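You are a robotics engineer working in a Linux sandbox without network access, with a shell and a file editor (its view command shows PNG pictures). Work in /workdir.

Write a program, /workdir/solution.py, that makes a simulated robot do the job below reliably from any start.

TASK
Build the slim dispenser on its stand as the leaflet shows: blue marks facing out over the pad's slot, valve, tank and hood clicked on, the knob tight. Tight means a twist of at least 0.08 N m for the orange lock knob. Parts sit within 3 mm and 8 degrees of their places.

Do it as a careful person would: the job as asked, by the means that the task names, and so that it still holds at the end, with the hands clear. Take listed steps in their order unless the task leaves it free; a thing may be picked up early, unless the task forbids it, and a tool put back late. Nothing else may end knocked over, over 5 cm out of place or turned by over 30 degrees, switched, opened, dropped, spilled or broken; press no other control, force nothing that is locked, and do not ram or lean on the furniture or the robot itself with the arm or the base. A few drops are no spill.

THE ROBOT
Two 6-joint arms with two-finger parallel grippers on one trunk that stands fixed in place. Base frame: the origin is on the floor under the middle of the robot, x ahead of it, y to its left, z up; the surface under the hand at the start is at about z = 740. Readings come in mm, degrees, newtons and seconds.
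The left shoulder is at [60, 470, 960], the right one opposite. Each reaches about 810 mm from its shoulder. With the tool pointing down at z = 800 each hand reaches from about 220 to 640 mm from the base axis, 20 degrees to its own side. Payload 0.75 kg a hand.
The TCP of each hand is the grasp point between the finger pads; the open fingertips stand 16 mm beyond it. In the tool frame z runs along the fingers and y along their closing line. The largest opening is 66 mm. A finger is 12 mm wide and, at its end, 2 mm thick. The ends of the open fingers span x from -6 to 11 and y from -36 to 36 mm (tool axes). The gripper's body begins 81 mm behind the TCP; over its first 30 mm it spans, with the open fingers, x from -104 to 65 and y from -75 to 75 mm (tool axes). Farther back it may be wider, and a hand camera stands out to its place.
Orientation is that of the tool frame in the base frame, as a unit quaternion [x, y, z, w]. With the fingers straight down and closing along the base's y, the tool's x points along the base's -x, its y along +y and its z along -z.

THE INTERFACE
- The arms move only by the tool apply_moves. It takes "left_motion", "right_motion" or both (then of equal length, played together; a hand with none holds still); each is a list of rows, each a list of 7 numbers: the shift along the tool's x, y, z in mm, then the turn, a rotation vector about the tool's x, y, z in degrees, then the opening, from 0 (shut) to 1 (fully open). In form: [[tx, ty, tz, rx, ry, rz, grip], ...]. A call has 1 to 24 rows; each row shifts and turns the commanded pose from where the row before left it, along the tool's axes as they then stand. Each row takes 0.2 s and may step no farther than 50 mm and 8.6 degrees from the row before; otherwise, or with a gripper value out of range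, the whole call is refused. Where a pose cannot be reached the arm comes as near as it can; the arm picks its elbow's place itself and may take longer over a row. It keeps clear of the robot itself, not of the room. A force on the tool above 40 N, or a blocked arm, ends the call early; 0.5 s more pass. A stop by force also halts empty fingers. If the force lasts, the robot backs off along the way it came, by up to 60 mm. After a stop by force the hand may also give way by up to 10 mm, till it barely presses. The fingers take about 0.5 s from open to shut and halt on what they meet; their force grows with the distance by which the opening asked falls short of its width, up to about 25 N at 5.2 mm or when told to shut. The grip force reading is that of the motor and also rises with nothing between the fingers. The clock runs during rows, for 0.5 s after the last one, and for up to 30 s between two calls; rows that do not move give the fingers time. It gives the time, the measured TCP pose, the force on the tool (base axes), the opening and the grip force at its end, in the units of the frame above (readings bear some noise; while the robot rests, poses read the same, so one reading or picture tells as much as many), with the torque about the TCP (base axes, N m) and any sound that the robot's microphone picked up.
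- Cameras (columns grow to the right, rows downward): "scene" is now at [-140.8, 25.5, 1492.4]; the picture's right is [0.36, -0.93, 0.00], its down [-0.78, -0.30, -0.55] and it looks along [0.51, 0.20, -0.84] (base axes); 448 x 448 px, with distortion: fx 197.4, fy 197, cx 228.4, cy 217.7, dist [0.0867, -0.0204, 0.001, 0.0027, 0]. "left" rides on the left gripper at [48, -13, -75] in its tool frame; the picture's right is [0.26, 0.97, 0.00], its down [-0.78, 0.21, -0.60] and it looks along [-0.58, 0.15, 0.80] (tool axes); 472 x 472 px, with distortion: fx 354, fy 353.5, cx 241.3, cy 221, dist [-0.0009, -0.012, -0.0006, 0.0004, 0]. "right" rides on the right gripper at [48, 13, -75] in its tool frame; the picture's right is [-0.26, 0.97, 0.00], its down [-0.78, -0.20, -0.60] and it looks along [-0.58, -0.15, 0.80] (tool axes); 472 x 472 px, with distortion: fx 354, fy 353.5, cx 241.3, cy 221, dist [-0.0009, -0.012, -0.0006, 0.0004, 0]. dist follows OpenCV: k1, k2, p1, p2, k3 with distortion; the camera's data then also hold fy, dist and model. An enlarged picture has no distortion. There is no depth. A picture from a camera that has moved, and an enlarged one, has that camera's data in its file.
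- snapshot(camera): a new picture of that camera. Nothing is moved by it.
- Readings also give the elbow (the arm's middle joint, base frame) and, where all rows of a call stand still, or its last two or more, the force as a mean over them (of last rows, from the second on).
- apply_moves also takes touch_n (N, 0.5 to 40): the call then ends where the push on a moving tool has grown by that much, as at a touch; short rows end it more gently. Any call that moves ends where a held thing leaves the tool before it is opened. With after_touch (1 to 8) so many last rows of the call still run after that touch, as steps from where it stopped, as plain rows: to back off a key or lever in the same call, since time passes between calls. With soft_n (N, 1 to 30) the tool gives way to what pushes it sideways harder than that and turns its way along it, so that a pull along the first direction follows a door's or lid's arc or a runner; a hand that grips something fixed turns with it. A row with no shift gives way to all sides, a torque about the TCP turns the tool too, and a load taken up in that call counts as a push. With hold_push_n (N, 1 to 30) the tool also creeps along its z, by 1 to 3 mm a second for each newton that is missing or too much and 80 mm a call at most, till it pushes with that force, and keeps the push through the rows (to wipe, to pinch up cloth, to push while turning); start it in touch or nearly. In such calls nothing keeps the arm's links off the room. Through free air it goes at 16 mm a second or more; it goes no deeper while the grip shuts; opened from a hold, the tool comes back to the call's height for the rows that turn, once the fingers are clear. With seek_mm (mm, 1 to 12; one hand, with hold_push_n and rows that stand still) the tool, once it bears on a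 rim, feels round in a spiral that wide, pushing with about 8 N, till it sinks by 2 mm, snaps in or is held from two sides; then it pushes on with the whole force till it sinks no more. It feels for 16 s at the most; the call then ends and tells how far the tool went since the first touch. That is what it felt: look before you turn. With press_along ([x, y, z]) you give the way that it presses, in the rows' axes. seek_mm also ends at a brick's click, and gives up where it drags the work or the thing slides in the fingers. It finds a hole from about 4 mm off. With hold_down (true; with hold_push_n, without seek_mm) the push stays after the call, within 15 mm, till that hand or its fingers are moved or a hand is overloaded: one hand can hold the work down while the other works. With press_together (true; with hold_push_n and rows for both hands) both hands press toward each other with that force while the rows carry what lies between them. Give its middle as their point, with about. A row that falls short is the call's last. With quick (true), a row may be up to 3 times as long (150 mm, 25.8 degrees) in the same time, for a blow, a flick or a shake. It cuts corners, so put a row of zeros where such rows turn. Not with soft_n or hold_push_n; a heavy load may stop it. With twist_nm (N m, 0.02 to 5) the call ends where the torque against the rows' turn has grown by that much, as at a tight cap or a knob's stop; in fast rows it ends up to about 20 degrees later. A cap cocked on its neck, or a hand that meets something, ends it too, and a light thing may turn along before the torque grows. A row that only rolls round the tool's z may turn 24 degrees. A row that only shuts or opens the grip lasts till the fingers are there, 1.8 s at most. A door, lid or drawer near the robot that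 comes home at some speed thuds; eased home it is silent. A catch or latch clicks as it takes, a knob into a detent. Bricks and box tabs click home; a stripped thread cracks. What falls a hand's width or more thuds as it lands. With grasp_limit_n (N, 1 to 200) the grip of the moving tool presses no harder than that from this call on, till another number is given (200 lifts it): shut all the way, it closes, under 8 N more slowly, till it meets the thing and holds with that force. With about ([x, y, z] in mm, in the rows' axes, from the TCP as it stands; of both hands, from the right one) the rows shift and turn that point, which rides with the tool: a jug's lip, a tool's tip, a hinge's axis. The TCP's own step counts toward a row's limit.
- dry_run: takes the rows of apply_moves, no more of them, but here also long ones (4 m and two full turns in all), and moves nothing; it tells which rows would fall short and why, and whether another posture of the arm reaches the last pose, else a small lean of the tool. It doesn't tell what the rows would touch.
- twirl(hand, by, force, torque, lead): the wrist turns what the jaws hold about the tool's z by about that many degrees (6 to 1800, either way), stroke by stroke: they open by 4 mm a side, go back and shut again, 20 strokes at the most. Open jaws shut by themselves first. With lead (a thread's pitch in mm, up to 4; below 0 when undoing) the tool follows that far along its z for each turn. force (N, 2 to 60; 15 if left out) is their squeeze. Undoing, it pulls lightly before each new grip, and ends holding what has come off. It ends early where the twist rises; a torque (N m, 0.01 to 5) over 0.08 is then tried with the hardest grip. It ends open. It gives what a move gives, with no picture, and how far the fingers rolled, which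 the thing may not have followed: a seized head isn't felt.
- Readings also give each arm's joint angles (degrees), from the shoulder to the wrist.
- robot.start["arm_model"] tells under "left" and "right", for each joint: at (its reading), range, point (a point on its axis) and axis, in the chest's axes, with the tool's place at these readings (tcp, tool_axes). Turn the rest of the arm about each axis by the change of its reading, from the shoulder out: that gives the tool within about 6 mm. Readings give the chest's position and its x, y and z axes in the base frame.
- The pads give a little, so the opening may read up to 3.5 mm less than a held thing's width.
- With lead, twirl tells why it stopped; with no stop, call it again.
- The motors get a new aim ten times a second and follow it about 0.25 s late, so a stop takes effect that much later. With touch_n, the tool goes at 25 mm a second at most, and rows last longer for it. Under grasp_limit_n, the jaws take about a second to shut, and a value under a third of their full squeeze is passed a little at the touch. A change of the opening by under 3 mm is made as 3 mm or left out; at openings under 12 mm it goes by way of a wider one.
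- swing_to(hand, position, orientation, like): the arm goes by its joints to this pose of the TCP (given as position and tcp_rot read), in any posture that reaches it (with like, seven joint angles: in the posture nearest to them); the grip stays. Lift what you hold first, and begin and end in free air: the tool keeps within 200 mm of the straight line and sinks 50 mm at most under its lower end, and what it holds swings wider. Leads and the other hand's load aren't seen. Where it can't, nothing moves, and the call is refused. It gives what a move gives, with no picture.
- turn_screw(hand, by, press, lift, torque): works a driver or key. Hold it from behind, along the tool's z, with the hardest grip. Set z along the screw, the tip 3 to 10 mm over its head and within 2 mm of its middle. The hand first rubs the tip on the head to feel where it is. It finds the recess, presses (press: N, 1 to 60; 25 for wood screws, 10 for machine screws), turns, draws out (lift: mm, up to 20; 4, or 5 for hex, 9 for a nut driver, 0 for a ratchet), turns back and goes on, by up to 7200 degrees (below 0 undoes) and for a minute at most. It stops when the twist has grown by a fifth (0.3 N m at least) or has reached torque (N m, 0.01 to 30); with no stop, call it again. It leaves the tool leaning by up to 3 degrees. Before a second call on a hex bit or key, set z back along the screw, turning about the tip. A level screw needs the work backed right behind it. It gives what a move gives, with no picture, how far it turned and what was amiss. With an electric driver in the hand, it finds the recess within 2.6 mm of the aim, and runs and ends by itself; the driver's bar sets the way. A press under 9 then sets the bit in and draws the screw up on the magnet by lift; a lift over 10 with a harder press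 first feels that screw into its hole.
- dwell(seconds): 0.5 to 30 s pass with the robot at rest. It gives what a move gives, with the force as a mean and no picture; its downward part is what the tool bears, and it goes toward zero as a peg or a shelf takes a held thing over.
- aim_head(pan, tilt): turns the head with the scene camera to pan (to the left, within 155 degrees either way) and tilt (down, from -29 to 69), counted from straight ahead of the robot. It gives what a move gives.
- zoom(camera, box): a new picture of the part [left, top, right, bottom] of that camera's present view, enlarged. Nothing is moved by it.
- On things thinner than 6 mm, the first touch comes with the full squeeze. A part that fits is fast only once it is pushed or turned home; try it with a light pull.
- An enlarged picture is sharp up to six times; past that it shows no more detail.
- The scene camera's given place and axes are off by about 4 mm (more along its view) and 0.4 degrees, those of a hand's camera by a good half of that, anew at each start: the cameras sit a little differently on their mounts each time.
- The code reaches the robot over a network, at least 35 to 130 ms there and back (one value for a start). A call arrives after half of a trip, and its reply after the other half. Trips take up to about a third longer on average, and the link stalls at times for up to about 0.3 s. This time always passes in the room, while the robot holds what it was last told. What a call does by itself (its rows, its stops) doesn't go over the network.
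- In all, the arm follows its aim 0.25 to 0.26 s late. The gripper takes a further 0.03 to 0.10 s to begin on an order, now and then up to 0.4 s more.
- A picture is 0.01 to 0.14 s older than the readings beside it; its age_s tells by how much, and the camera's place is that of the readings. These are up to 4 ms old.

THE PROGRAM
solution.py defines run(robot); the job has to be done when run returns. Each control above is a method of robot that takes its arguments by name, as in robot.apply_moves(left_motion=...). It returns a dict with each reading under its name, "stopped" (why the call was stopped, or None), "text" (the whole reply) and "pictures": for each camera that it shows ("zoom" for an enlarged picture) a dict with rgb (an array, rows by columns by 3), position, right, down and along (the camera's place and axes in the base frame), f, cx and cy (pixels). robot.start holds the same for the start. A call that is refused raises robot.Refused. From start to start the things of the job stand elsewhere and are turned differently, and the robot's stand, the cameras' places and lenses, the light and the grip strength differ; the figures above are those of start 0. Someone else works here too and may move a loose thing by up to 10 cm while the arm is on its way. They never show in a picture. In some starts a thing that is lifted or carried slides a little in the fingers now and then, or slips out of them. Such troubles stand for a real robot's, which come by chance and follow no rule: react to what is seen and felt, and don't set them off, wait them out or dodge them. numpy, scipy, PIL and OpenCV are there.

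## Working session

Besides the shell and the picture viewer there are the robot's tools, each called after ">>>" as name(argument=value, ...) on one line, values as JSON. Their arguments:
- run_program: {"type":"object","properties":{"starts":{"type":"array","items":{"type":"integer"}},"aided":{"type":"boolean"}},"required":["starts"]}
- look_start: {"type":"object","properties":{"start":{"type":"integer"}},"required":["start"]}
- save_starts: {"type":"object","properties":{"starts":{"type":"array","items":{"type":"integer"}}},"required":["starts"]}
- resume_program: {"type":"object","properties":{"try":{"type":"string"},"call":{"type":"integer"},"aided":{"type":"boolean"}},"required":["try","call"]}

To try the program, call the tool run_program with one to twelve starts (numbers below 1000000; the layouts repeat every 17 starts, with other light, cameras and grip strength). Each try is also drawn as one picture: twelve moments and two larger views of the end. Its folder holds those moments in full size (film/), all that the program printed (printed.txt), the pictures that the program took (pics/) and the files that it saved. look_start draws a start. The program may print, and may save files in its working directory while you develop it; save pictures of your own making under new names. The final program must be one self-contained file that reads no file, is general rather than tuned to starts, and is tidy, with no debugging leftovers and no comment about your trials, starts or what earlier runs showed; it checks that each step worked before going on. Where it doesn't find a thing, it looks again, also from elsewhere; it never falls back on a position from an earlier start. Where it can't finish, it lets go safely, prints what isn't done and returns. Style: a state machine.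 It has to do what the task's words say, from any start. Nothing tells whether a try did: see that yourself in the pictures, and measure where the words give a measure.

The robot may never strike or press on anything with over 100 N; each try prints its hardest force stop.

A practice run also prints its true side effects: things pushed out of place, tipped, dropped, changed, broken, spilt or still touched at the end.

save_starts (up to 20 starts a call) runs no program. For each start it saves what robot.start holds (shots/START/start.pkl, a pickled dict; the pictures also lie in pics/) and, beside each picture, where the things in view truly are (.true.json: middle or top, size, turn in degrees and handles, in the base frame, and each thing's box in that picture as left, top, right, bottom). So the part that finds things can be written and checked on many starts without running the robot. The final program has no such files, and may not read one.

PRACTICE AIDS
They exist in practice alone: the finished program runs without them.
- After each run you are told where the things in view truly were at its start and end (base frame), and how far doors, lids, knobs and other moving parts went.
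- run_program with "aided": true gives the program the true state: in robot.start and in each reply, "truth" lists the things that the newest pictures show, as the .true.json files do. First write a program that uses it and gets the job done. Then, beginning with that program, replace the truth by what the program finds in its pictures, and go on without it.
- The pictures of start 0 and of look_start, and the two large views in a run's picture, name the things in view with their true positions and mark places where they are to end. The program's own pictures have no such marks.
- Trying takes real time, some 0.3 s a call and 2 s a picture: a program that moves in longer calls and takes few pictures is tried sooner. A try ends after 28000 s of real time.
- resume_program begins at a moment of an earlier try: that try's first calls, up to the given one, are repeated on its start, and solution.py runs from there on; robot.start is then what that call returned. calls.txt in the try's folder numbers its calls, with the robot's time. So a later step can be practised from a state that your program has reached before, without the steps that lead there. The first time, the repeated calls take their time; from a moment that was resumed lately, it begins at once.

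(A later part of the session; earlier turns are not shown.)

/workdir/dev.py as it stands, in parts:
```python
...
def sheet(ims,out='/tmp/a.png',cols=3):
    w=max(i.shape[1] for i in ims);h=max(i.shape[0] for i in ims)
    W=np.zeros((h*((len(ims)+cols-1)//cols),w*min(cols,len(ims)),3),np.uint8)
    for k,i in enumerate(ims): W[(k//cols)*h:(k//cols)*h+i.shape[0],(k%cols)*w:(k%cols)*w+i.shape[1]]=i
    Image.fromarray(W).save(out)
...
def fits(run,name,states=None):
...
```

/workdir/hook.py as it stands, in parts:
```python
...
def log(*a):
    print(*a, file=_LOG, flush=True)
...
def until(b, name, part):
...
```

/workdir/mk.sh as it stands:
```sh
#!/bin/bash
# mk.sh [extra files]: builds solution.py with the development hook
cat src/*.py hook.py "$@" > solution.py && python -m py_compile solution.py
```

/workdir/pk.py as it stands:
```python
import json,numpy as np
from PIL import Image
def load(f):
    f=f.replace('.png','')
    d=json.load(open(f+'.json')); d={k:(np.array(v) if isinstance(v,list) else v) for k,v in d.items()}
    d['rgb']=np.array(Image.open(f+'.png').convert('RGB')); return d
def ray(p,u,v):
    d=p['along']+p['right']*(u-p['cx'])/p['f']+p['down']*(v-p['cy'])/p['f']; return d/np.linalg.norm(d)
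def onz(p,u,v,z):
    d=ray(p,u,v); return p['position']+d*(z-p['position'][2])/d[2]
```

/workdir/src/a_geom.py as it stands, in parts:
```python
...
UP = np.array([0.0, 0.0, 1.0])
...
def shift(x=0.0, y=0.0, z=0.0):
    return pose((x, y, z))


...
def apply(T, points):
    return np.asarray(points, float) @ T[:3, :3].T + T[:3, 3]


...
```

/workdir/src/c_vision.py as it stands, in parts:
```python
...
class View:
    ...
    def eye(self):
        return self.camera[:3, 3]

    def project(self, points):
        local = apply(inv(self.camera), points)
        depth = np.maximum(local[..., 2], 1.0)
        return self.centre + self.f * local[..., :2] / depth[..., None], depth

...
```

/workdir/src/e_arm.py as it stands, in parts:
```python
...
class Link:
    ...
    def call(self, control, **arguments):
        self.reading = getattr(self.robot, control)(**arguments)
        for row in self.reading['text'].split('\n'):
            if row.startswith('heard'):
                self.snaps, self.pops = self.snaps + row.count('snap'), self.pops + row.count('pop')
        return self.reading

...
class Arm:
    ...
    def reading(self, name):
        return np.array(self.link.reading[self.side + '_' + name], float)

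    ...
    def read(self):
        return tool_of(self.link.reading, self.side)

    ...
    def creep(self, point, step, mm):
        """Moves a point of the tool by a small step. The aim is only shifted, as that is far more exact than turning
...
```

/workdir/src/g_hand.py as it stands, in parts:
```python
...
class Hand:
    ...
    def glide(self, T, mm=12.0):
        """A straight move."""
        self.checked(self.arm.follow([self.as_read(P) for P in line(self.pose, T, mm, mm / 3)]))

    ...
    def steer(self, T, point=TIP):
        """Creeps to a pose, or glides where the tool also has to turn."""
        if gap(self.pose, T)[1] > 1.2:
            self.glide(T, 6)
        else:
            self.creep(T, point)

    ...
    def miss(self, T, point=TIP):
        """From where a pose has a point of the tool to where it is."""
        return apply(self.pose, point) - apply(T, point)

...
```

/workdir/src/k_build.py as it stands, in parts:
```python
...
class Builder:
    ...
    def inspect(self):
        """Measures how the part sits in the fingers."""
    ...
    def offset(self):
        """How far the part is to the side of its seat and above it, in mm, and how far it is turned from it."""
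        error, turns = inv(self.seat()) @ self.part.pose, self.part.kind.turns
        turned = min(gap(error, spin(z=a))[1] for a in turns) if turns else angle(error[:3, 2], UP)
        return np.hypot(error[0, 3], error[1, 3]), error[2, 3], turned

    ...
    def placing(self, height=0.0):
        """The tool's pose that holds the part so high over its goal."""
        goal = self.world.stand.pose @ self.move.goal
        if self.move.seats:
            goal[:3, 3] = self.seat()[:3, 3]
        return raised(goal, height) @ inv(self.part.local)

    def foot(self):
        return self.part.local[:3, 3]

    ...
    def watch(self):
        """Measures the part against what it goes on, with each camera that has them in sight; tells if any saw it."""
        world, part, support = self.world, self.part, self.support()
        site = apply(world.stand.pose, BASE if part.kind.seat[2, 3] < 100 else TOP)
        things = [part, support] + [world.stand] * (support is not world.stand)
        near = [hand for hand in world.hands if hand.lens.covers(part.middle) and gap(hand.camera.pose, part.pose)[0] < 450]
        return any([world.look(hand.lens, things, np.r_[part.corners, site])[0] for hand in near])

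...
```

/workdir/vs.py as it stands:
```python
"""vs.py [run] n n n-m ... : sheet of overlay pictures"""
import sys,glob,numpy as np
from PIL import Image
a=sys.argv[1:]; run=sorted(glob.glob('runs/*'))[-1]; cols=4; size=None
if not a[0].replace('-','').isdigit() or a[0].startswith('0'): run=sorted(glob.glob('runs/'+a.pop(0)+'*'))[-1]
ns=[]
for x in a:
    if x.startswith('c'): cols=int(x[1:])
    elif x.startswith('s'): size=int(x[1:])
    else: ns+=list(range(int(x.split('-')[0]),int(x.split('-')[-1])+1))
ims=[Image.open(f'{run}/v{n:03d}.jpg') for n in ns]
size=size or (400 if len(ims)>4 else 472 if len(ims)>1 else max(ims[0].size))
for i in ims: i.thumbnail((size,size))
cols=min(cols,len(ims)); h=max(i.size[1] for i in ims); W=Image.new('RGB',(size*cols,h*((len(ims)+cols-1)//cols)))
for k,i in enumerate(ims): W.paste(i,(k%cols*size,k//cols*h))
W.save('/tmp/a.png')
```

View /workdir/runs/028_start9/film.png

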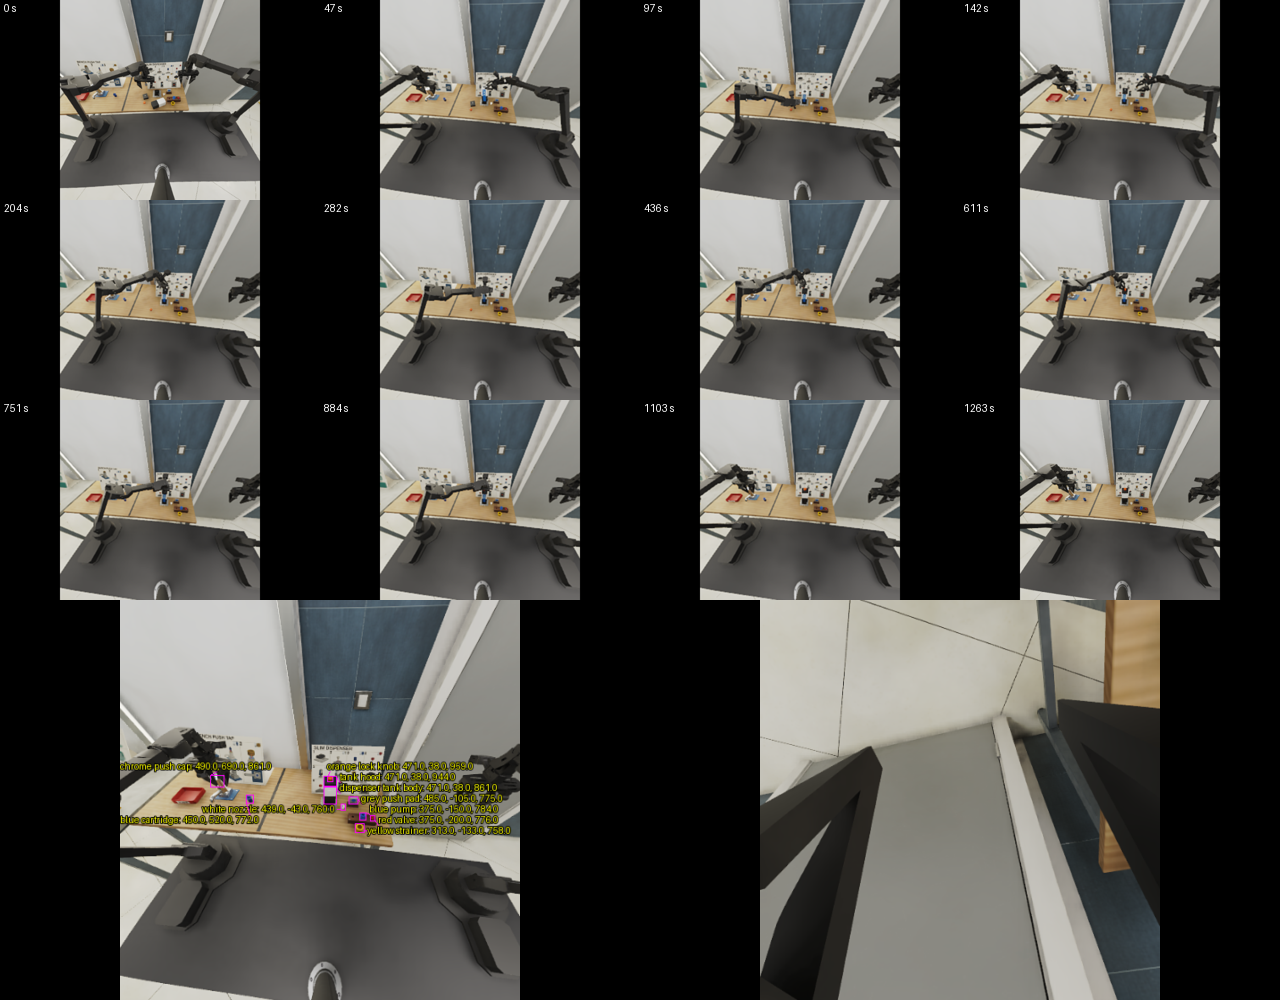

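```bash
cd /workdir && sed -n '59,84p;136,200p' runs/028_start9/log.txt | grep -v "None stand" | sed 's/  */ /g; s/\[ /[/g; s/ p=[0-9.]*//' | cut -c1-150
```

```text
INSERT cpu20
 t66 r2 at[459.7 24.7 937.1] lag[-3.9 0.4 4.3 0.6 0. -0. ] F[3.1 2. -0.7] w58.4 
 t66 r2 at[458.2 23.3 933.7] lag[-4. 0.6 -5. 0.2 0.5 0. ] F[1. 0. -0.7] w58.4 
 t68 r2 at[458.3 23.9 931.1] lag[-4.1 0. -8.4 -0.2 0.7 0.1] F[0.4 0.5 0.9] w58.6 
 18 True tank s=0.77 v=0.39 d=[0.1 -0.4 -0. -0.3 -0.1 0.1] seat[1.5 1. 7.9] [-0.1 -1.2 -0.7] inhand[-0.1 0.1 -0.2] [-0.1 -0.1 -0.2]
 19 True tank s=0.79 v=0.85 d=[-0.5 -0.4 -0.8 -0.4 0.1 -0.3] seat[1.1 -0. 7.3] [-0.5 -1.1 -1. ] inhand[-0. 0.1 -0.1] [0. 0.1 -0.1]
 19 True stand s=0.70 v=0.25 d=[-0.2 0. -0.1 -0.1 -0.1 0. ] 
 t70 r4 at[458.4 22.7 925.8] lag[-2.2 -3.1 -13.7 -1.3 0.9 0.1] F[1.5 -1.2 5.9] w58.6 
 20 True tank s=0.78 v=0.84 d=[-0.4 1.4 0.3 1.1 -0.1 -0.2] seat[1.8 -1.2 2. ] [-0.6 -1.4 -1.1] inhand[-0.1 0.1 -0.2] [0.1 -0.2 -0.1]
 20 True stand s=0.67 v=0.25 d=[-0.3 0.1 -0. -0.1 -0. -0. ] 
 t71 r4 at[458.7 22.8 925.5] lag[-4.8 -7.4 -34.4 -3.2 1. 0.3] F[-1.5 -1.7 14.7] w58.6 
 t73 r4 at[459.9 22.7 924.4] lag[-8.4 -10.7 -52.5 -5.2 1.4 1. ] F[-2.7 0.4 20.3] w58.6 heard: snap
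 t74 r4 at[459.8 22.8 924.8] lag[-0.1 -2. -4.4 -0.3 0.2 -0.2] F[-2. -1.1 2.9] w58.6 
RELEASE tank [5.9 0.5 2.7] 1 0 cpu21
 t76 r1 at[459.7 22.8 924.9] lag[-0. -2. -4.5 -0.1 0. -0.2] F[-0.9 -0.9 1.3] w66.0 
 t78 r6 at[459.5 -32.4 945.8] lag[0.4 -3.6 8.4 0.2 -0.8 0.2] F[3.4 1.4 -2. ] w66.0 
VERIFY tank [5.9 0.5 2.7] 1 0 cpu21
 21 True tank s=0.74 v=0.85 d=[-0.8 2.2 0.7 1.8 0.6 0. ] seat[1.7 -0.4 1.1] [-0.3 -0.8 -1.1]
 21 True stand s=0.73 v=0.24 d=[-0.2 -0. 0.2 -0.1 0. 0. ] 
SURVEY cpu21
 t84 l24 at[313. 469.3 1034.8] lag[-2.1 1.6 1.2 0.8 0.4 -0.3] F[3.1 -0.9 1.6] w60.0 
 t85 l2 at[291. 468.6 1047.4] lag[-1.3 0.1 1.2 0.8 0.4 -0.3] F[2.2 0.3 0.9] w60.0 
 t90 r24 at[305.3 -449.8 1053.3] lag[0.1 -3.5 -2.1 -1.1 0.4 -0.7] F[2. -0.1 1.8] w66.0 
 t91 r1 at[292.9 -469.1 1053.5] lag[0.3 -3.5 -1.4 -1.2 0.4 -0.7] F[1.6 0.1 1.4] w66.0 
 22 True hood s=0.88 v=1.00 d=[0.2 -0.1 -0.4 -0.1 0.3 -0.1] at[425.2 175.8 757. ]
 22 True knob s=0.77 v=1.00 d=[0. 0. 0. -0. 0. -0.1] at[345.1 181.4 747. ]
 38 True tank s=0.75 v=0.41 d=[0. -0.3 0.5 -0.2 0.2 -0.2] seat[0.1 0.5 -0.1] [0.3 -0.1 -0.2]
 t125 l1 at[462. 41. 949.6] lag[-2.3 -0.6 -4.1 0.2 -0.1 -0.3] F[0.5 -0.8 0. ] w54.8 
 39 True hood s=0.66 v=1.00 d=[0.2 -0. -0.1 0.1 -0.2 0. ] seat[-0.7 -0.1 8.7] [0.1 -0.1 0.5] inhand[-0.1 -0. 0.5] [-0.2 -0.4 -0.1]
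 39 None tank seat[0.1 0.5 -0.1] [0.3 -0.1 -0.2]
 40 True hood s=0.78 v=0.70 d=[0.2 0.2 1.1 -0.1 -0.2 -0. ] seat[-0.6 0. 9.2] [0.1 -0.2 0.5] inhand[-0.1 -0. 0.5] [-0.2 -0.4 -0.1]
 40 True tank s=0.83 v=0.32 d=[0.3 -0.2 0.1 -0. -0. 0.1] seat[0.1 0.5 -0.1] [0.3 -0.1 -0.2]
INSERT cpu29
 t127 l2 at[462.8 39.8 945.8] lag[-2.8 0.2 -7.7 0.3 0.3 -0.2] F[0.5 -0.1 3.6] w54.8 
 t128 l2 at[462.7 39.7 945.3] lag[-3.3 1.1 -13.1 0.3 1. 0.1] F[0.5 -1.6 10.4] w54.8 
 41 True hood s=0.63 v=1.00 d=[-0. -0.1 0.2 0. 1.2 -0.3] seat[0. -1.7 5.3] [-0.1 -0.1 -0.3] inhand[-0.1 -0.1 0.2] [-0.1 0.8 0.1]
 42 True hood s=0.65 v=1.00 d=[0.1 0. -0.1 0.1 -0.1 0.1] seat[0.1 -1.7 5.2] [0. -0.1 -0.3] inhand[-0.1 -0.1 0.3] [-0.1 0.8 0.1]
 42 True tank s=0.65 v=0.15 d=[-0.2 -0.1 -0.3 0. -0.3 -0.1] seat[0. 0.5 -0.1] [0.3 -0.1 -0.2]
 43 True hood s=0.80 v=0.70 d=[-0.3 -0.3 0.3 0. -0.1 -0. ] seat[0.3 -1.7 5.7] [0. -0.1 -0.3] inhand[-0. -0.1 0.2] [-0.1 0.8 0.1]
 43 True tank s=0.86 v=0.21 d=[0.1 -0.5 0.2 0. 0.1 -0. ] seat[0.1 0.5 -0.1] [0.3 -0.1 -0.2]
 t130 l4 at[462.8 39.5 944.8] lag[-6.5 2.9 -29.2 1.4 3. 0.6] F[-2.9 3.1 13.1] w54.8 
 t132 l4 at[463. 38.8 944. ] lag[-11. 5.5 -44.3 2.1 4.6 0.7] F[-3.5 4. 21.6] w54.8 
 t133 l4 at[463.1 38.2 941.8] lag[-15.3 7.1 -58.3 3.2 6.3 1.2] F[-2.9 3.4 26.3] w55.2 
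 t135 l4 at[463. 38. 942.2] lag[0.4 -0.4 -3.7 -0.4 0.1 -0.2] F[-3.7 5.3 3.5] w55.2 
RELEASE hood [1.9 2.7 2.1] 1 0 cpu30
 t136 l1 at[462.6 36.3 940.1] lag[0.8 1.3 -1.6 -0. -0.2 -0.2] F[-2. 1.2 0.3] w66.0 
 t137 l5 at[432. 33.3 988.6] lag[-2.9 -2.5 15. -1.2 -0.8 -0.5] F[1.3 -0.9 -1.5] w66.0 
VERIFY hood [1.9 2.7 2.1] 1 0 cpu30
 44 True hood s=0.74 v=0.96 d=[-0.7 -1. 0.8 3.2 -0.8 0.1] seat[-0.4 -2.2 3.2] [5.2 0.4 0. ]
 44 None tank seat[0.1 0.5 -0.1] [0.4 -0.1 -0.2]
 45 True hood s=0.80 v=1.00 d=[0.7 -0.2 0.3 -0.3 -0.6 -0.1] seat[0.4 -2.3 3.5] [5. -0. 0.]
 45 None tank seat[0.1 0.5 -0.1] [0.4 -0.1 -0.2]
SETBACK the hood is not home
RECOVER cpu30
SURVEY cpu30
 t142 l19 at[298.3 464.1 1052.3] lag[-1.8 0.5 2.2 0.7 0.2 -0.4] F[1.2 0.8 0.1] w66.0 
 t147 r20 at[297.3 -469.5 1053. ] lag[-1.8 -4.1 -0.8 -1.1 0.2 -0.7] F[1.9 0.1 1.2] w66.0 
 46 True hood s=0.87 v=1.00 d=[0.5 -0.2 -0.3 0.1 0. -0. ] seat[0.5 -2.4 3.5] [5. -0. 0.]
 46 True knob s=0.77 v=1.00 d=[0. 0. 0. -0. 0. -0.2] at[344.4 182.2 747. ]
PLAN cpu31
PRESS hood [2.1 3.6 4.6] 1 0 cpu31
 t150 l1 at[297.3 464.8 1051.8] lag[-0.8 -0.2 2.7 1. 0.1 -0.4] F[2.3 0.1 0.2] w16.2 
 t154 l17 at[450.5 51.3 1005.2] lag[1.4 -3.9 -1.3 -0.2 -0.3 -0.2] F[-2.8 2.6 -1.9] w16.2 
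 47 True hood s=0.80 v=0.88 d=[-0.6 -0.8 0.5 0.9 0.4 -0. ] seat[0.2 -2.5 3.8] [5.9 0.2 0. ]
 47 None tank seat[0.1 0.5 -0.1] [0.4 -0.1 -0.2]
 t156 l5 at[470.2 33.2 975.8] lag[3.4 -0.6 0.1 -0.5 -0.6 0.4] F[-2.8 3.6 -0.2] w16.2 
 48 True hood s=0.77 v=0.74 d=[0.1 0.2 -0.2 0.3 0.1 -0.1] seat[0.2 -2.4 3.7] [6.1 0.3 0.1]
 48 None tank seat[0.1 0.5 -0.1] [0.4 -0.1 -0.2]
 t157 l2 at[471.3 32.3 975.3] lag[0.4 3. 0.3 -0.2 -0.4 0.2] F[0.7 -2. 0.9] w16.2 
 t158 l2 at[470.1 33.8 969.4] lag[0.1 3.6 6.4 -0.5 -0.6 0.3] F[3.1 -4.3 2.6] w16.0 
 t159 l2 at[469.8 33.3 969.2] lag[0.2 4.7 0.6 0.1 -0.3 0.1] F[3.7 -4.4 3.2] w16.0 
 t160 l4 at[470. 33.5 968.2] lag[-2.1 3. -18.7 1.8 1.5 0.1] F[-3.3 2. 9.5] w16.0 
 t162 l4 at[470.1 33.2 967.8] lag[-4.3 6.2 -32.3 3.1 2.7 0. ] F[-1.3 -0.5 17.9] w16.0 
 t163 l4 at[469.8 33.2 967.6] lag[-6.2 8.5 -45.4 4.4 4. 0.1] F[-2.6 1.3 22.2] w16.0 
 t165 l4 at[469.6 32.9 967.1] lag[-8.6 11.3 -58. 5.4 5.3 0.3] F[-2.9 2.8 25.7] w16.0 
 t166 l2 at[469.7 32.1 983.8] lag[1.2 -1.2 12.7 -1.3 -1.2 -0.2] F[-0.9 0.7 -1.4] w16.2 
 t167 l6 at[453. 47.5 1034.7] lag[-3. -1.2 17.3 -1.4 -1.1 -0.3] F[0.6 -0.3 -2.1] w16.2 
VERIFY hood [1.9 3.8 5.7] 1 0 cpu32
 49 True hood s=0.77 v=0.67 d=[0.2 -0.5 -0.1 0.2 0.1 -1.4] seat[0.3 -2.6 3.6] [6.3 0.3 -1.2]
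 49 None tank seat[0.1 0.5 -0.1] [0.4 -0.1 -0.2]
SETBACK the hood is not home
```

```bash
cd /workdir && python vs.py 028 40 43 45 47 c4 s400
```

```text
(no output)
```

View /tmp/a.png

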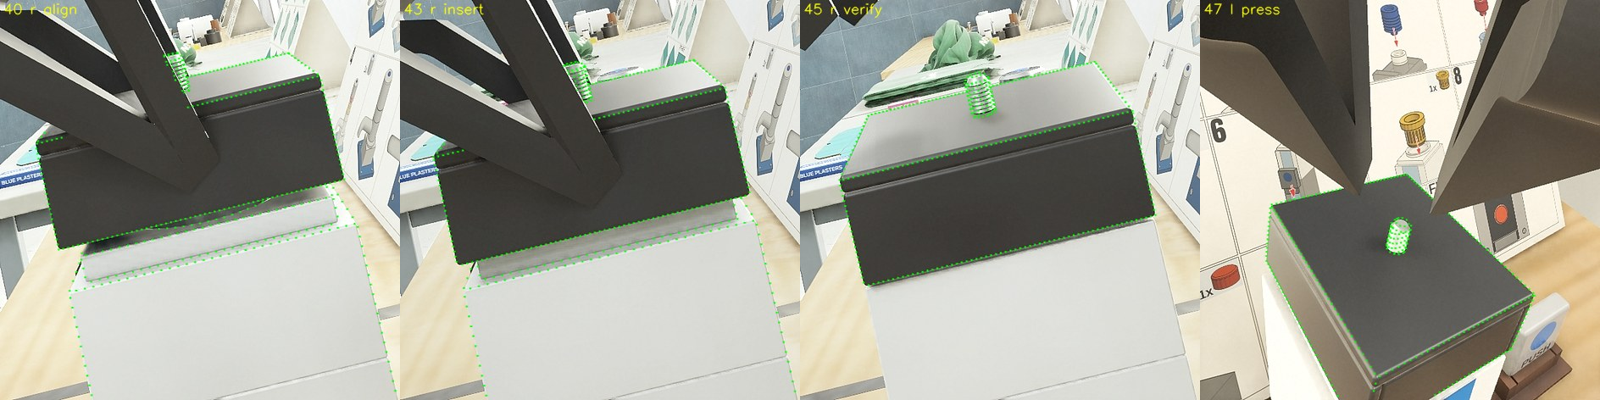

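```bash
cd /workdir && ls runs/028_start9/pics | head -3; cat dev.py | head -120; python - <<'EOF'
import pickle
r=pickle.load(open('/workdir/runs/028_start9/fits.pkl','rb'))
print([(x['n'],x['z'],x['name'],x['state']) for x in r if x['name']=='tank'][:40])
EOF
```

```text
000_left.json
000_left.png
000_right.json
"""development helpers: loads all src files into one namespace"""
import glob,json,pickle,sys,os
import numpy as np
from PIL import Image
for _f in sorted(glob.glob('/workdir/src/*.py')): exec(compile(open(_f).read(),_f,'exec'))
from pk import load
def draw(view,items,scale=1.5,rot=True,gain=1.0,crop=None):
    im=np.clip(255*(view.rgb/255.)**(1/gain),0,255).astype(np.uint8)
    im=cv2.resize(im,None,fx=scale,fy=scale,interpolation=cv2.INTER_CUBIC)
    for k,(shape,T) in enumerate(items):
        t=Trace(view,shape,T,[it for j,it in enumerate(items) if j!=k],4.0)
        for u,v in (t.uv+0.5)*scale-0.5:
            cv2.circle(im,(int(u*16),int(v*16)),10,[(0,255,0),(255,0,255),(0,255,255),(255,255,0)][k%4],-1,cv2.LINE_AA,4)
    return im[::-1,::-1] if rot else im
def sheet(ims,out='/tmp/a.png',cols=3):
    w=max(i.shape[1] for i in ims);h=max(i.shape[0] for i in ims)
    W=np.zeros((h*((len(ims)+cols-1)//cols),w*min(cols,len(ims)),3),np.uint8)
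    for k,i in enumerate(ims): W[(k//cols)*h:(k//cols)*h+i.shape[0],(k%cols)*w:(k%cols)*w+i.shape[1]]=i
    Image.fromarray(W).save(out)
def bundle(make,par,free,obs,reaches=(8,5,3,2,2),verbose=True,prior=3.0):
    """obs: list of [view,T]; fits dimensions and poses together"""
    par=dict(par); p0=dict(par)
    for reach in reaches:
        shape=make(par)
        tr=[Trace(v,shape,T,getattr(v,'blockers',()),3.0) for v,T in obs]
        for t in tr: t.search(reach)
        for it in range(5):
            shape=make(par); n=len(free); N=n+6*len(obs)
            H=np.eye(N)*1e-3; g=np.zeros(N)
            for i,k in enumerate(free): H[i,i]+=1/prior**2; g[i]+=(p0[k]-par[k])/prior**2
            alt=[make({**par,k:par[k]+0.01}) for k in free]; sc=[]
            for j,(t,o) in enumerate(zip(tr,obs)):
                T=o[1]; P0=shape.on_edges(t.edges,t.shares)[0]; P=apply(T,P0)
                e,w=t.errors(P,reach*(0.7 if it<2 else 0.4)); Jp=t.slopes(P,apply(T,shape.middle))
                J=np.zeros((len(P),N)); J[:,n+6*j:n+6*j+6]=Jp
                for i,a in enumerate(alt): J[:,i]=np.einsum('ij,ij->i',Jp[:,:3],(a.on_edges(t.edges,t.shares)[0]-P0)@T[:3,:3].T)/0.01
                H+=J.T@(J*w[:,None])/reach**2*4; g+=J.T@(e*w)/reach**2*4; sc.append(t.errors(P,2.0)[1].mean())
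            d=np.linalg.solve(H,g)
            for i,k in enumerate(free): par[k]+=d[i]
            for j,o in enumerate(obs):
                s=d[n+6*j:n+6*j+6]; o[1]=pose(s[:3])@turned_about(o[1],apply(o[1],shape.middle),turn(s[3:]))
    if verbose:
        sd=np.sqrt(np.diag(np.linalg.inv(H)))
        print(' '.join(f'{k}={par[k]:.2f}±{sd[i]:.2f}' for i,k in enumerate(free))); print('scores',np.round(sc,2))
    return par
np.set_printoptions(suppress=True,precision=2,linewidth=170)
def lastrun(): return sorted(glob.glob('/workdir/runs/*'))[-1]
def recs(run=None): return pickle.load(open((run or lastrun())+'/rec.pkl','rb'))
def picview(f):
    j=json.load(open(f.replace('.png','.json'))); j['rgb']=np.array(Image.open(f).convert('RGB')); return j
def fits(run,name,states=None):
    run=sorted(glob.glob('/workdir/runs/'+run+'*'))[-1]; fs=sorted(glob.glob(run+'/pics/*zoom*.png'),key=lambda f:int(os.path.basename(f).split('_')[0])); out=[]
    K={**PARTS,**FIXTURES,'neighbour':NEIGHBOUR}
    for r in pickle.load(open(run+'/fits.pkl','rb')):
        if r['name']==name and (states is None or r['state'] in states):
            v=View(picview(fs[r['z']]),Fixed(r['camera'])); v.n=r['n']; v.like=r['like']
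            v.blockers=[(BODY_SHAPE if n=='BODY' else LIMB_SHAPE if n=='LIMB' else K[n].shape if isinstance(n,str) else finger_shape(n),T) for n,T in r['blockers']]
            out.append([v,r['T']])
    return out
[(6, 10, 'tank', 'approach'), (7, 11, 'tank', 'grasp'), (8, 12, 'tank', 'grasp'), (9, 13, 'tank', 'grasp'), (10, 14, 'tank', 'grasp'), (11, 15, 'tank', 'lift'), (12, 16, 'tank', 'carry'), (13, 17, 'tank', 'align'), (14, 18, 'tank', 'align'), (15, 19, 'tank', 'align'), (16, 20, 'tank', 'align'), (17, 21, 'tank', 'align'), (18, 22, 'tank', 'insert'), (19, 23, 'tank', 'insert'), (20, 24, 'tank', 'insert'), (21, 25, 'tank', 'verify'), (32, 41, 'tank', 'align'), (33, 42, 'tank', 'align'), (34, 43, 'tank', 'align'), (36, 45, 'tank', 'align'), (37, 46, 'tank', 'align'), (38, 47, 'tank', 'align'), (40, 49, 'tank', 'align'), (42, 51, 'tank', 'insert'), (43, 52, 'tank', 'insert'), (63, 92, 'tank', 'carry'), (64, 93, 'tank', 'align'), (65, 94, 'tank', 'align'), (66, 95, 'tank', 'align'), (67, 96, 'tank', 'align'), (68, 97, 'tank', 'align'), (69, 98, 'tank', 'align'), (70, 99, 'tank', 'align'), (71, 100, 'tank', 'align'), (72, 101, 'tank', 'align'), (73, 102, 'tank', 'align'), (75, 104, 'tank', 'insert'), (76, 105, 'tank', 'insert'), (77, 106, 'tank', 'insert'), (78, 107, 'tank', 'insert')]
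```

```bash
cd /workdir && python - <<'EOF'
from dev import *
F={o[0].n:o for o in fits('028','tank')}
ims=[]
for n in (7,9,32,34):
    v,T=F[n]; P=apply(T,[(x,y,z) for x in(-33,33) for y in(-28,28) for z in (138,152)]); uv=v.project(P)[0]
    lo=np.maximum(uv.min(0)-10,0).astype(int); hi=np.minimum(uv.max(0)+10,v.size).astype(int); s=750/(hi-lo).max()
    im=v.rgb[lo[1]:hi[1],lo[0]:hi[0]].astype(np.float32); a,b=np.percentile(im,(20,99.5)); im=np.clip((im-a)/(b-a),0,1)**1.5*255
    ims.append(cv2.resize(im.astype(np.uint8),None,fx=s,fy=s,interpolation=cv2.INTER_CUBIC)[::-1,::-1])
sheet(ims,cols=2)
EOF
```

```text
(no output)
```

View /tmp/a.png

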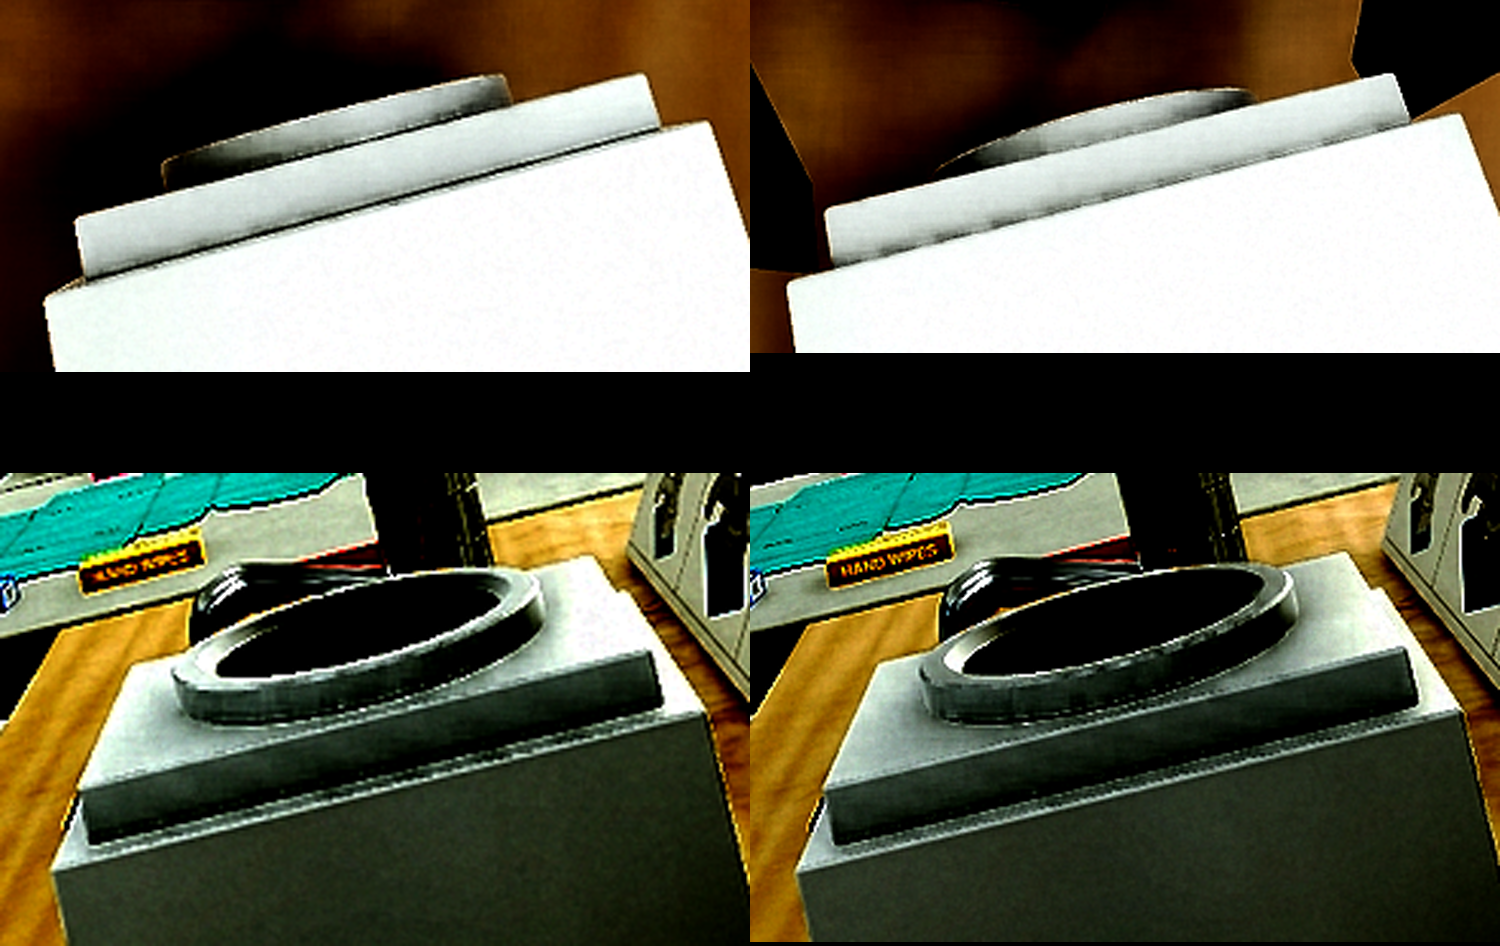

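```bash
cd /workdir
cat > x6.py <<'EOF'
def main(b):
    b.todo=['tank','hood']; b.unheard=1
    until(b,'insert','hood')
    hand=b.hand; arm=hand.arm; b.now='test'; foot=b.foot()
    for off in ((1.5,0),(0,1.5),(-1.5,0),(0,-1.5),(1.5,1.5),(-1.5,-1.5),(0,0),(1.2,-1.2)):
        T=lambda h: shift(*off)@b.placing(h)
        for k in range(4):
            hand.creep(T(8),foot)
            if np.linalg.norm(hand.miss(T(8),foot))<0.6: break
        b.watch(); m0=b.miss(); arm.touching=True; t0=b.link.reading['t']
        down=arm.read[:3,:3].T@-UP
        r=b.link.call('apply_moves',**{hand.side+'_motion':[[0,0,0,0,0,0,0.0]]*4},hold_push_n=6,seek_mm=3,press_along=list(map(float,down)))
        arm.aim=arm.read; b.inspect(); b.watch()
        log('SAY',off,m0,'->',b.miss(),np.array(b.offset()),'F',arm.force,'dt',round(r['t']-t0),b.link.snaps,b.link.pops,r['stopped'],'|',[l for l in r['text'].split('\n') if not l.startswith(('left','right','t:','chest','head','pic'))][:2])
        r=b.link.call('apply_moves',**{hand.side+'_motion':[[*(-6*down),0,0,0,0.0]]*4})
        r=b.link.call('apply_moves',**{hand.side+'_motion':[[0,0,400,0,0,0,0.0]]}) if 0 else None
        arm.aim=arm.read; arm.cover[:6,:6]+=np.eye(6); arm.touching=False
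        hand.glide(b.placing(26)); b.inspect(); hand.glide(b.placing(18),6); b.watch(); hand.steer(b.placing(12),foot); b.watch()
EOF
./mk.sh x6.py
```

```text
(no output)
```

>>> run_program(starts=[9], aided=true)

```text
start 9: the program ran to its end; ended at 371 s after 267 calls; force stops 0; side effects: sd hood is still touched; picture: runs/029_start9/film.png
truly, at the start (base frame, mm): white nozzle middle [439.0, -43.0, 760.0], turned -172.0 degrees; blue pump middle [375.0, -150.0, 784.0], turned -90.0 degrees; grey push pad middle [485.0, -105.0, 775.0], turned -90.0 degrees; yellow strainer middle [313.0, -133.0, 758.0], turned -160.0 degrees; red valve middle [375.0, -200.0, 776.0], turned -90.0 degrees; dispenser tank body middle [320.0, 21.0, 768.0], turned -67.0 degrees; tank hood middle [427.0, 175.0, 757.0], turned 107.0 degrees; orange lock knob middle [347.0, 181.0, 747.0], turned 20.0 degrees; dispenser leaflet middle [654.0, -47.0, 873.0], turned -88.0 degrees
truly, at the end (base frame, mm): white nozzle middle [439.0, -43.0, 760.0], turned -172.0 degrees; blue pump middle [375.0, -150.0, 784.0], turned -90.0 degrees; grey push pad middle [485.0, -105.0, 775.0], turned -90.0 degrees; yellow strainer middle [313.0, -133.0, 758.0], turned -160.0 degrees; red valve middle [375.0, -200.0, 776.0], turned -90.0 degrees; dispenser tank body middle [470.0, 40.0, 853.0], turned -90.0 degrees; tank hood middle [470.0, 39.0, 947.0], turned 92.0 degrees; orange lock knob middle [347.0, 181.0, 747.0], turned 20.0 degrees; dispenser leaflet middle [654.0, -47.0, 873.0], turned -88.0 degrees; light switch rocker middle [835.0, -100.0, 1193.0], turned to 7.0 degrees (shut -7.0, open 7.0)
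truly, parts that move: light switch rocker turns from -7 (shut) to 7 (open) degrees: 7 at the start, 7 to 7 on the way, 7 at the end
SETBACKS | grasp:the fingers missed the tank
```

```bash
cd /workdir && grep "SAY\|heard" runs/029_start9/log.txt | sed 's/  */ /g; s/\[ /[/g' | cut -c1-330
```

```text
 t86 r4 at[460.1 23.7 924.6] lag[-8.1 -11. -53.6 -5.4 1.7 1.1] F[0.1 1.4 22.7] w58.4 heard: snap
 t162 l4 at[468. 36.5 946.4] lag[0.4 4.6 6.3 0.2 1.1 -0.8] F[-2.9 4.7 6.2] w54.8 {'hold_push_n': 6, 'seek_mm': 3, 'press_along': [0.5392272171764159, 0.020777019768746734, 0.8419039872252105]} heard: pop
SAY (1.5, 0) [1.8 -0.2 9.2] -> [5.3 -3.8 7. ] [6.6 7. 1.5] F [-2.9 4.7 6.2] dt 19 1 1 None | ['the left tool went since the first touch: [1.5, -1.0, 0.4]', 'heard: pop']
SAY (0, 1.5) [0.1 1.9 7. ] -> [0.2 -2.5 5.5] [2.5 5.5 0.8] F [-1.7 3. 5.3] dt 18 1 1 None | ['the left tool went since the first touch: [0.0, -3.6, -1.9]']
SAY (-1.5, 0) [-0.9 0.1 7.8] -> [-4.4 -1.4 1.7] [4.6 1.7 2. ] F [4.2 -2.3 7.7] dt 18 1 1 None | ['the left tool went since the first touch: [-5.6, -0.8, -4.3]']
SAY (0, -1.5) [0.1 -2.3 9.5] -> [3.9 -4.9 6.1] [6.3 6.1 1.7] F [1. -0.3 9.7] dt 19 1 1 None | ['the left tool went since the first touch: [1.4, -0.5, -1.5]']
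SAY (1.5, 1.5) [1.7 1.2 8.4] -> [5.5 -2. 5.4] [5.9 5.4 1.6] F [-0.3 0.8 8.3] dt 19 1 1 None | ['the left tool went since the first touch: [1.9, -2.0, -2.3]']
SAY (-1.5, -1.5) [-1.8 -1.6 6.9] -> [-0.4 -3.2 5.8] [3.3 5.8 1.1] F [1.3 -2.4 7.3] dt 19 1 1 None | ['the left tool went since the first touch: [-0.6, 0.2, -0.5]']
SAY (0, 0) [0.3 0.1 8.3] -> [0.7 -1.7 6.3] [1.9 6.3 2.8] F [1.6 -0.4 8.5] dt 18 1 1 None | ['the left tool went since the first touch: [-0.7, -1.2, -1.6]']
SAY (1.2, -1.2) [0.9 -1.5 8.7] -> [3.1 -5. 6.3] [6. 6.3 1.8] F [1.5 -1.4 8.2] dt 19 1 1 None | ['the left tool went since the first touch: [-0.3, -1.4, -1.0]']
```

```bash
cd /workdir
for r in 020_start4 021_start4 023_start4 024_start9 025_start9; do awk '/^INSERT/{f=1;print FILENAME} /^RELEASE/{f=0} f' runs/$r/log.txt | grep -v "None\|stand s" | sed 's/  */ /g; s/\[ /[/g; s/ s=.*seat/ seat/; s/inhand.*//; s/at\[.*F\[/F[/' | awk '/True/{ if ($3!=last) {last=$3} } {printf "%s;", $0} END{print ""}' | sed 's/ [0-9]* True//g; s/ t[0-9]* [lr][0-9]*//g; s/ w[0-9.]* //g' | sed 's/runs/\n/g' | grep "valve seat.*snap\|hood seat.*snap" | sed 's/ tank seat[^;]*;//g; s/ pump seat[^;]*;//g' | cut -c1-700; done
```

```text
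/020_start4/log.txt;INSERT cpu21; F[1.3 2.6 0. ]; F[0.7 0.4 5.5]; F[0.2 -0.8 4.3]; valve seat[1.2 1.8 1. ] [0.2 0.1 -79.3] ; valve seat[1.2 1.8 1.1] [0.2 0.1 -79.4] ; F[0.7 -0.8 15.3]; valve seat[1.2 1.9 0.3] [-0.1 0.3 -79.9] ; valve seat[1.2 1.9 0.5] [-0.1 0.2 -80. ] ; F[-1.2 -3.5 22.6]heard: snap; valve seat[1. 1.7 -0.4] [-0.4 0.5 -80.4] ; valve seat[1. 1.6 -0.4] [-0.4 0.5 -80.5] ; F[0. -0.9 5. ];
/021_start4/log.txt;INSERT cpu24; F[0.5 1. 0.3]; F[0.3 0.8 3.2]; F[-0.4 -0.3 4.5]; valve seat[-1. 2. 1.5] [1. -0.4 -94.9] ; valve seat[-0.8 2.1 1.8] [0.9 -0.3 -94.8] ; F[-1.4 -0.7 15. ]; valve seat[0.4 1.1 0.8] [0.8 -0.9 -94.8] ; valve seat[0.3 1. 0.9] [0.8 -0.9 -94.7] ; F[-3.1 -3.2 20.5]heard: snap; valve seat[-0.1 1. -0.2] [-0. -1.6 -94.4] ; valve seat[-0.1 0.9 -0. ] [-0. -1.6 -94.5] ; F[-3.6 -3.9 2.7];
/023_start4/log.txt;INSERT cpu39; F[0.8 -2.1 4. ]; F[0.4 0.4 5.2]; F[-1.3 1.1 11.1]; hood seat[0.6 0.1 0.3] [-1.2 1.2 179.8] ; hood seat[0.8 0.1 0.7] [-1.2 0.9 179.8] ; F[0. 0.2 15.5]; hood seat[0.5 0.3 0.6] [-1.2 0.9 179.8] ; hood seat[0.5 0.3 0.7] [-1.2 0.7 179.8] ; F[1.5 -2.7 22. ]heard: snap; hood seat[-0. 0.7 -0.1] [-0.8 0.5 179.9] ; hood seat[-0.1 0.6 -0.2] [-0.7 0.3 179.9] ; F[2.4 -5.8 5.5];
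/024_start9/log.txt;INSERT cpu21; F[0.8 -2.7 0.2]; F[0.1 -1.6 2.8]; F[-2.9 0. 9.8]; hood seat[0.6 -0.4 0.7] [-0.3 -0.9 -0.6] ; hood seat[0.7 -0.2 0.8] [-0.1 -0.9 -0.5] ; F[-1.1 2. 12.1]; hood seat[0.2 -0.2 0.3] [-0.3 -0.4 -0.1] ; hood seat[0.1 -0. 0.5] [-0.2 -0.4 -0.1] ; F[-2.8 5.8 18.3]heard: snap; hood seat[0.1 0.1 -1. ] [-0.3 0.2 0.4] ; hood seat[-0.1 0.2 -0.4] [-0. 0.1 0.4] ; F[-1.9 2.2 3.6];
/025_start9/log.txt;INSERT cpu28; F[1. -0.8 3. ]; F[1.5 -3.1 6.3]; hood seat[0. -1.7 6.2] [0.5 -1.3 0.1] ; hood seat[0.3 -1.8 6.4] [0.5 -1.3 0.1] ; F[-1. 1.6 13.3]; hood seat[0.5 -1.6 5.9] [0.4 -1. 0. ] ; hood seat[0.5 -1.6 6.1] [0.4 -1. 0. ] ; F[-2.4 2.8 20.9]heard: snap; hood seat[1.5 -1.1 5. ] [0.5 -0.7 0.3] ; hood seat[1.4 -1.1 5.2] [0.4 -0.6 0.2] ; F[-3.2 3.3 0.1];
```

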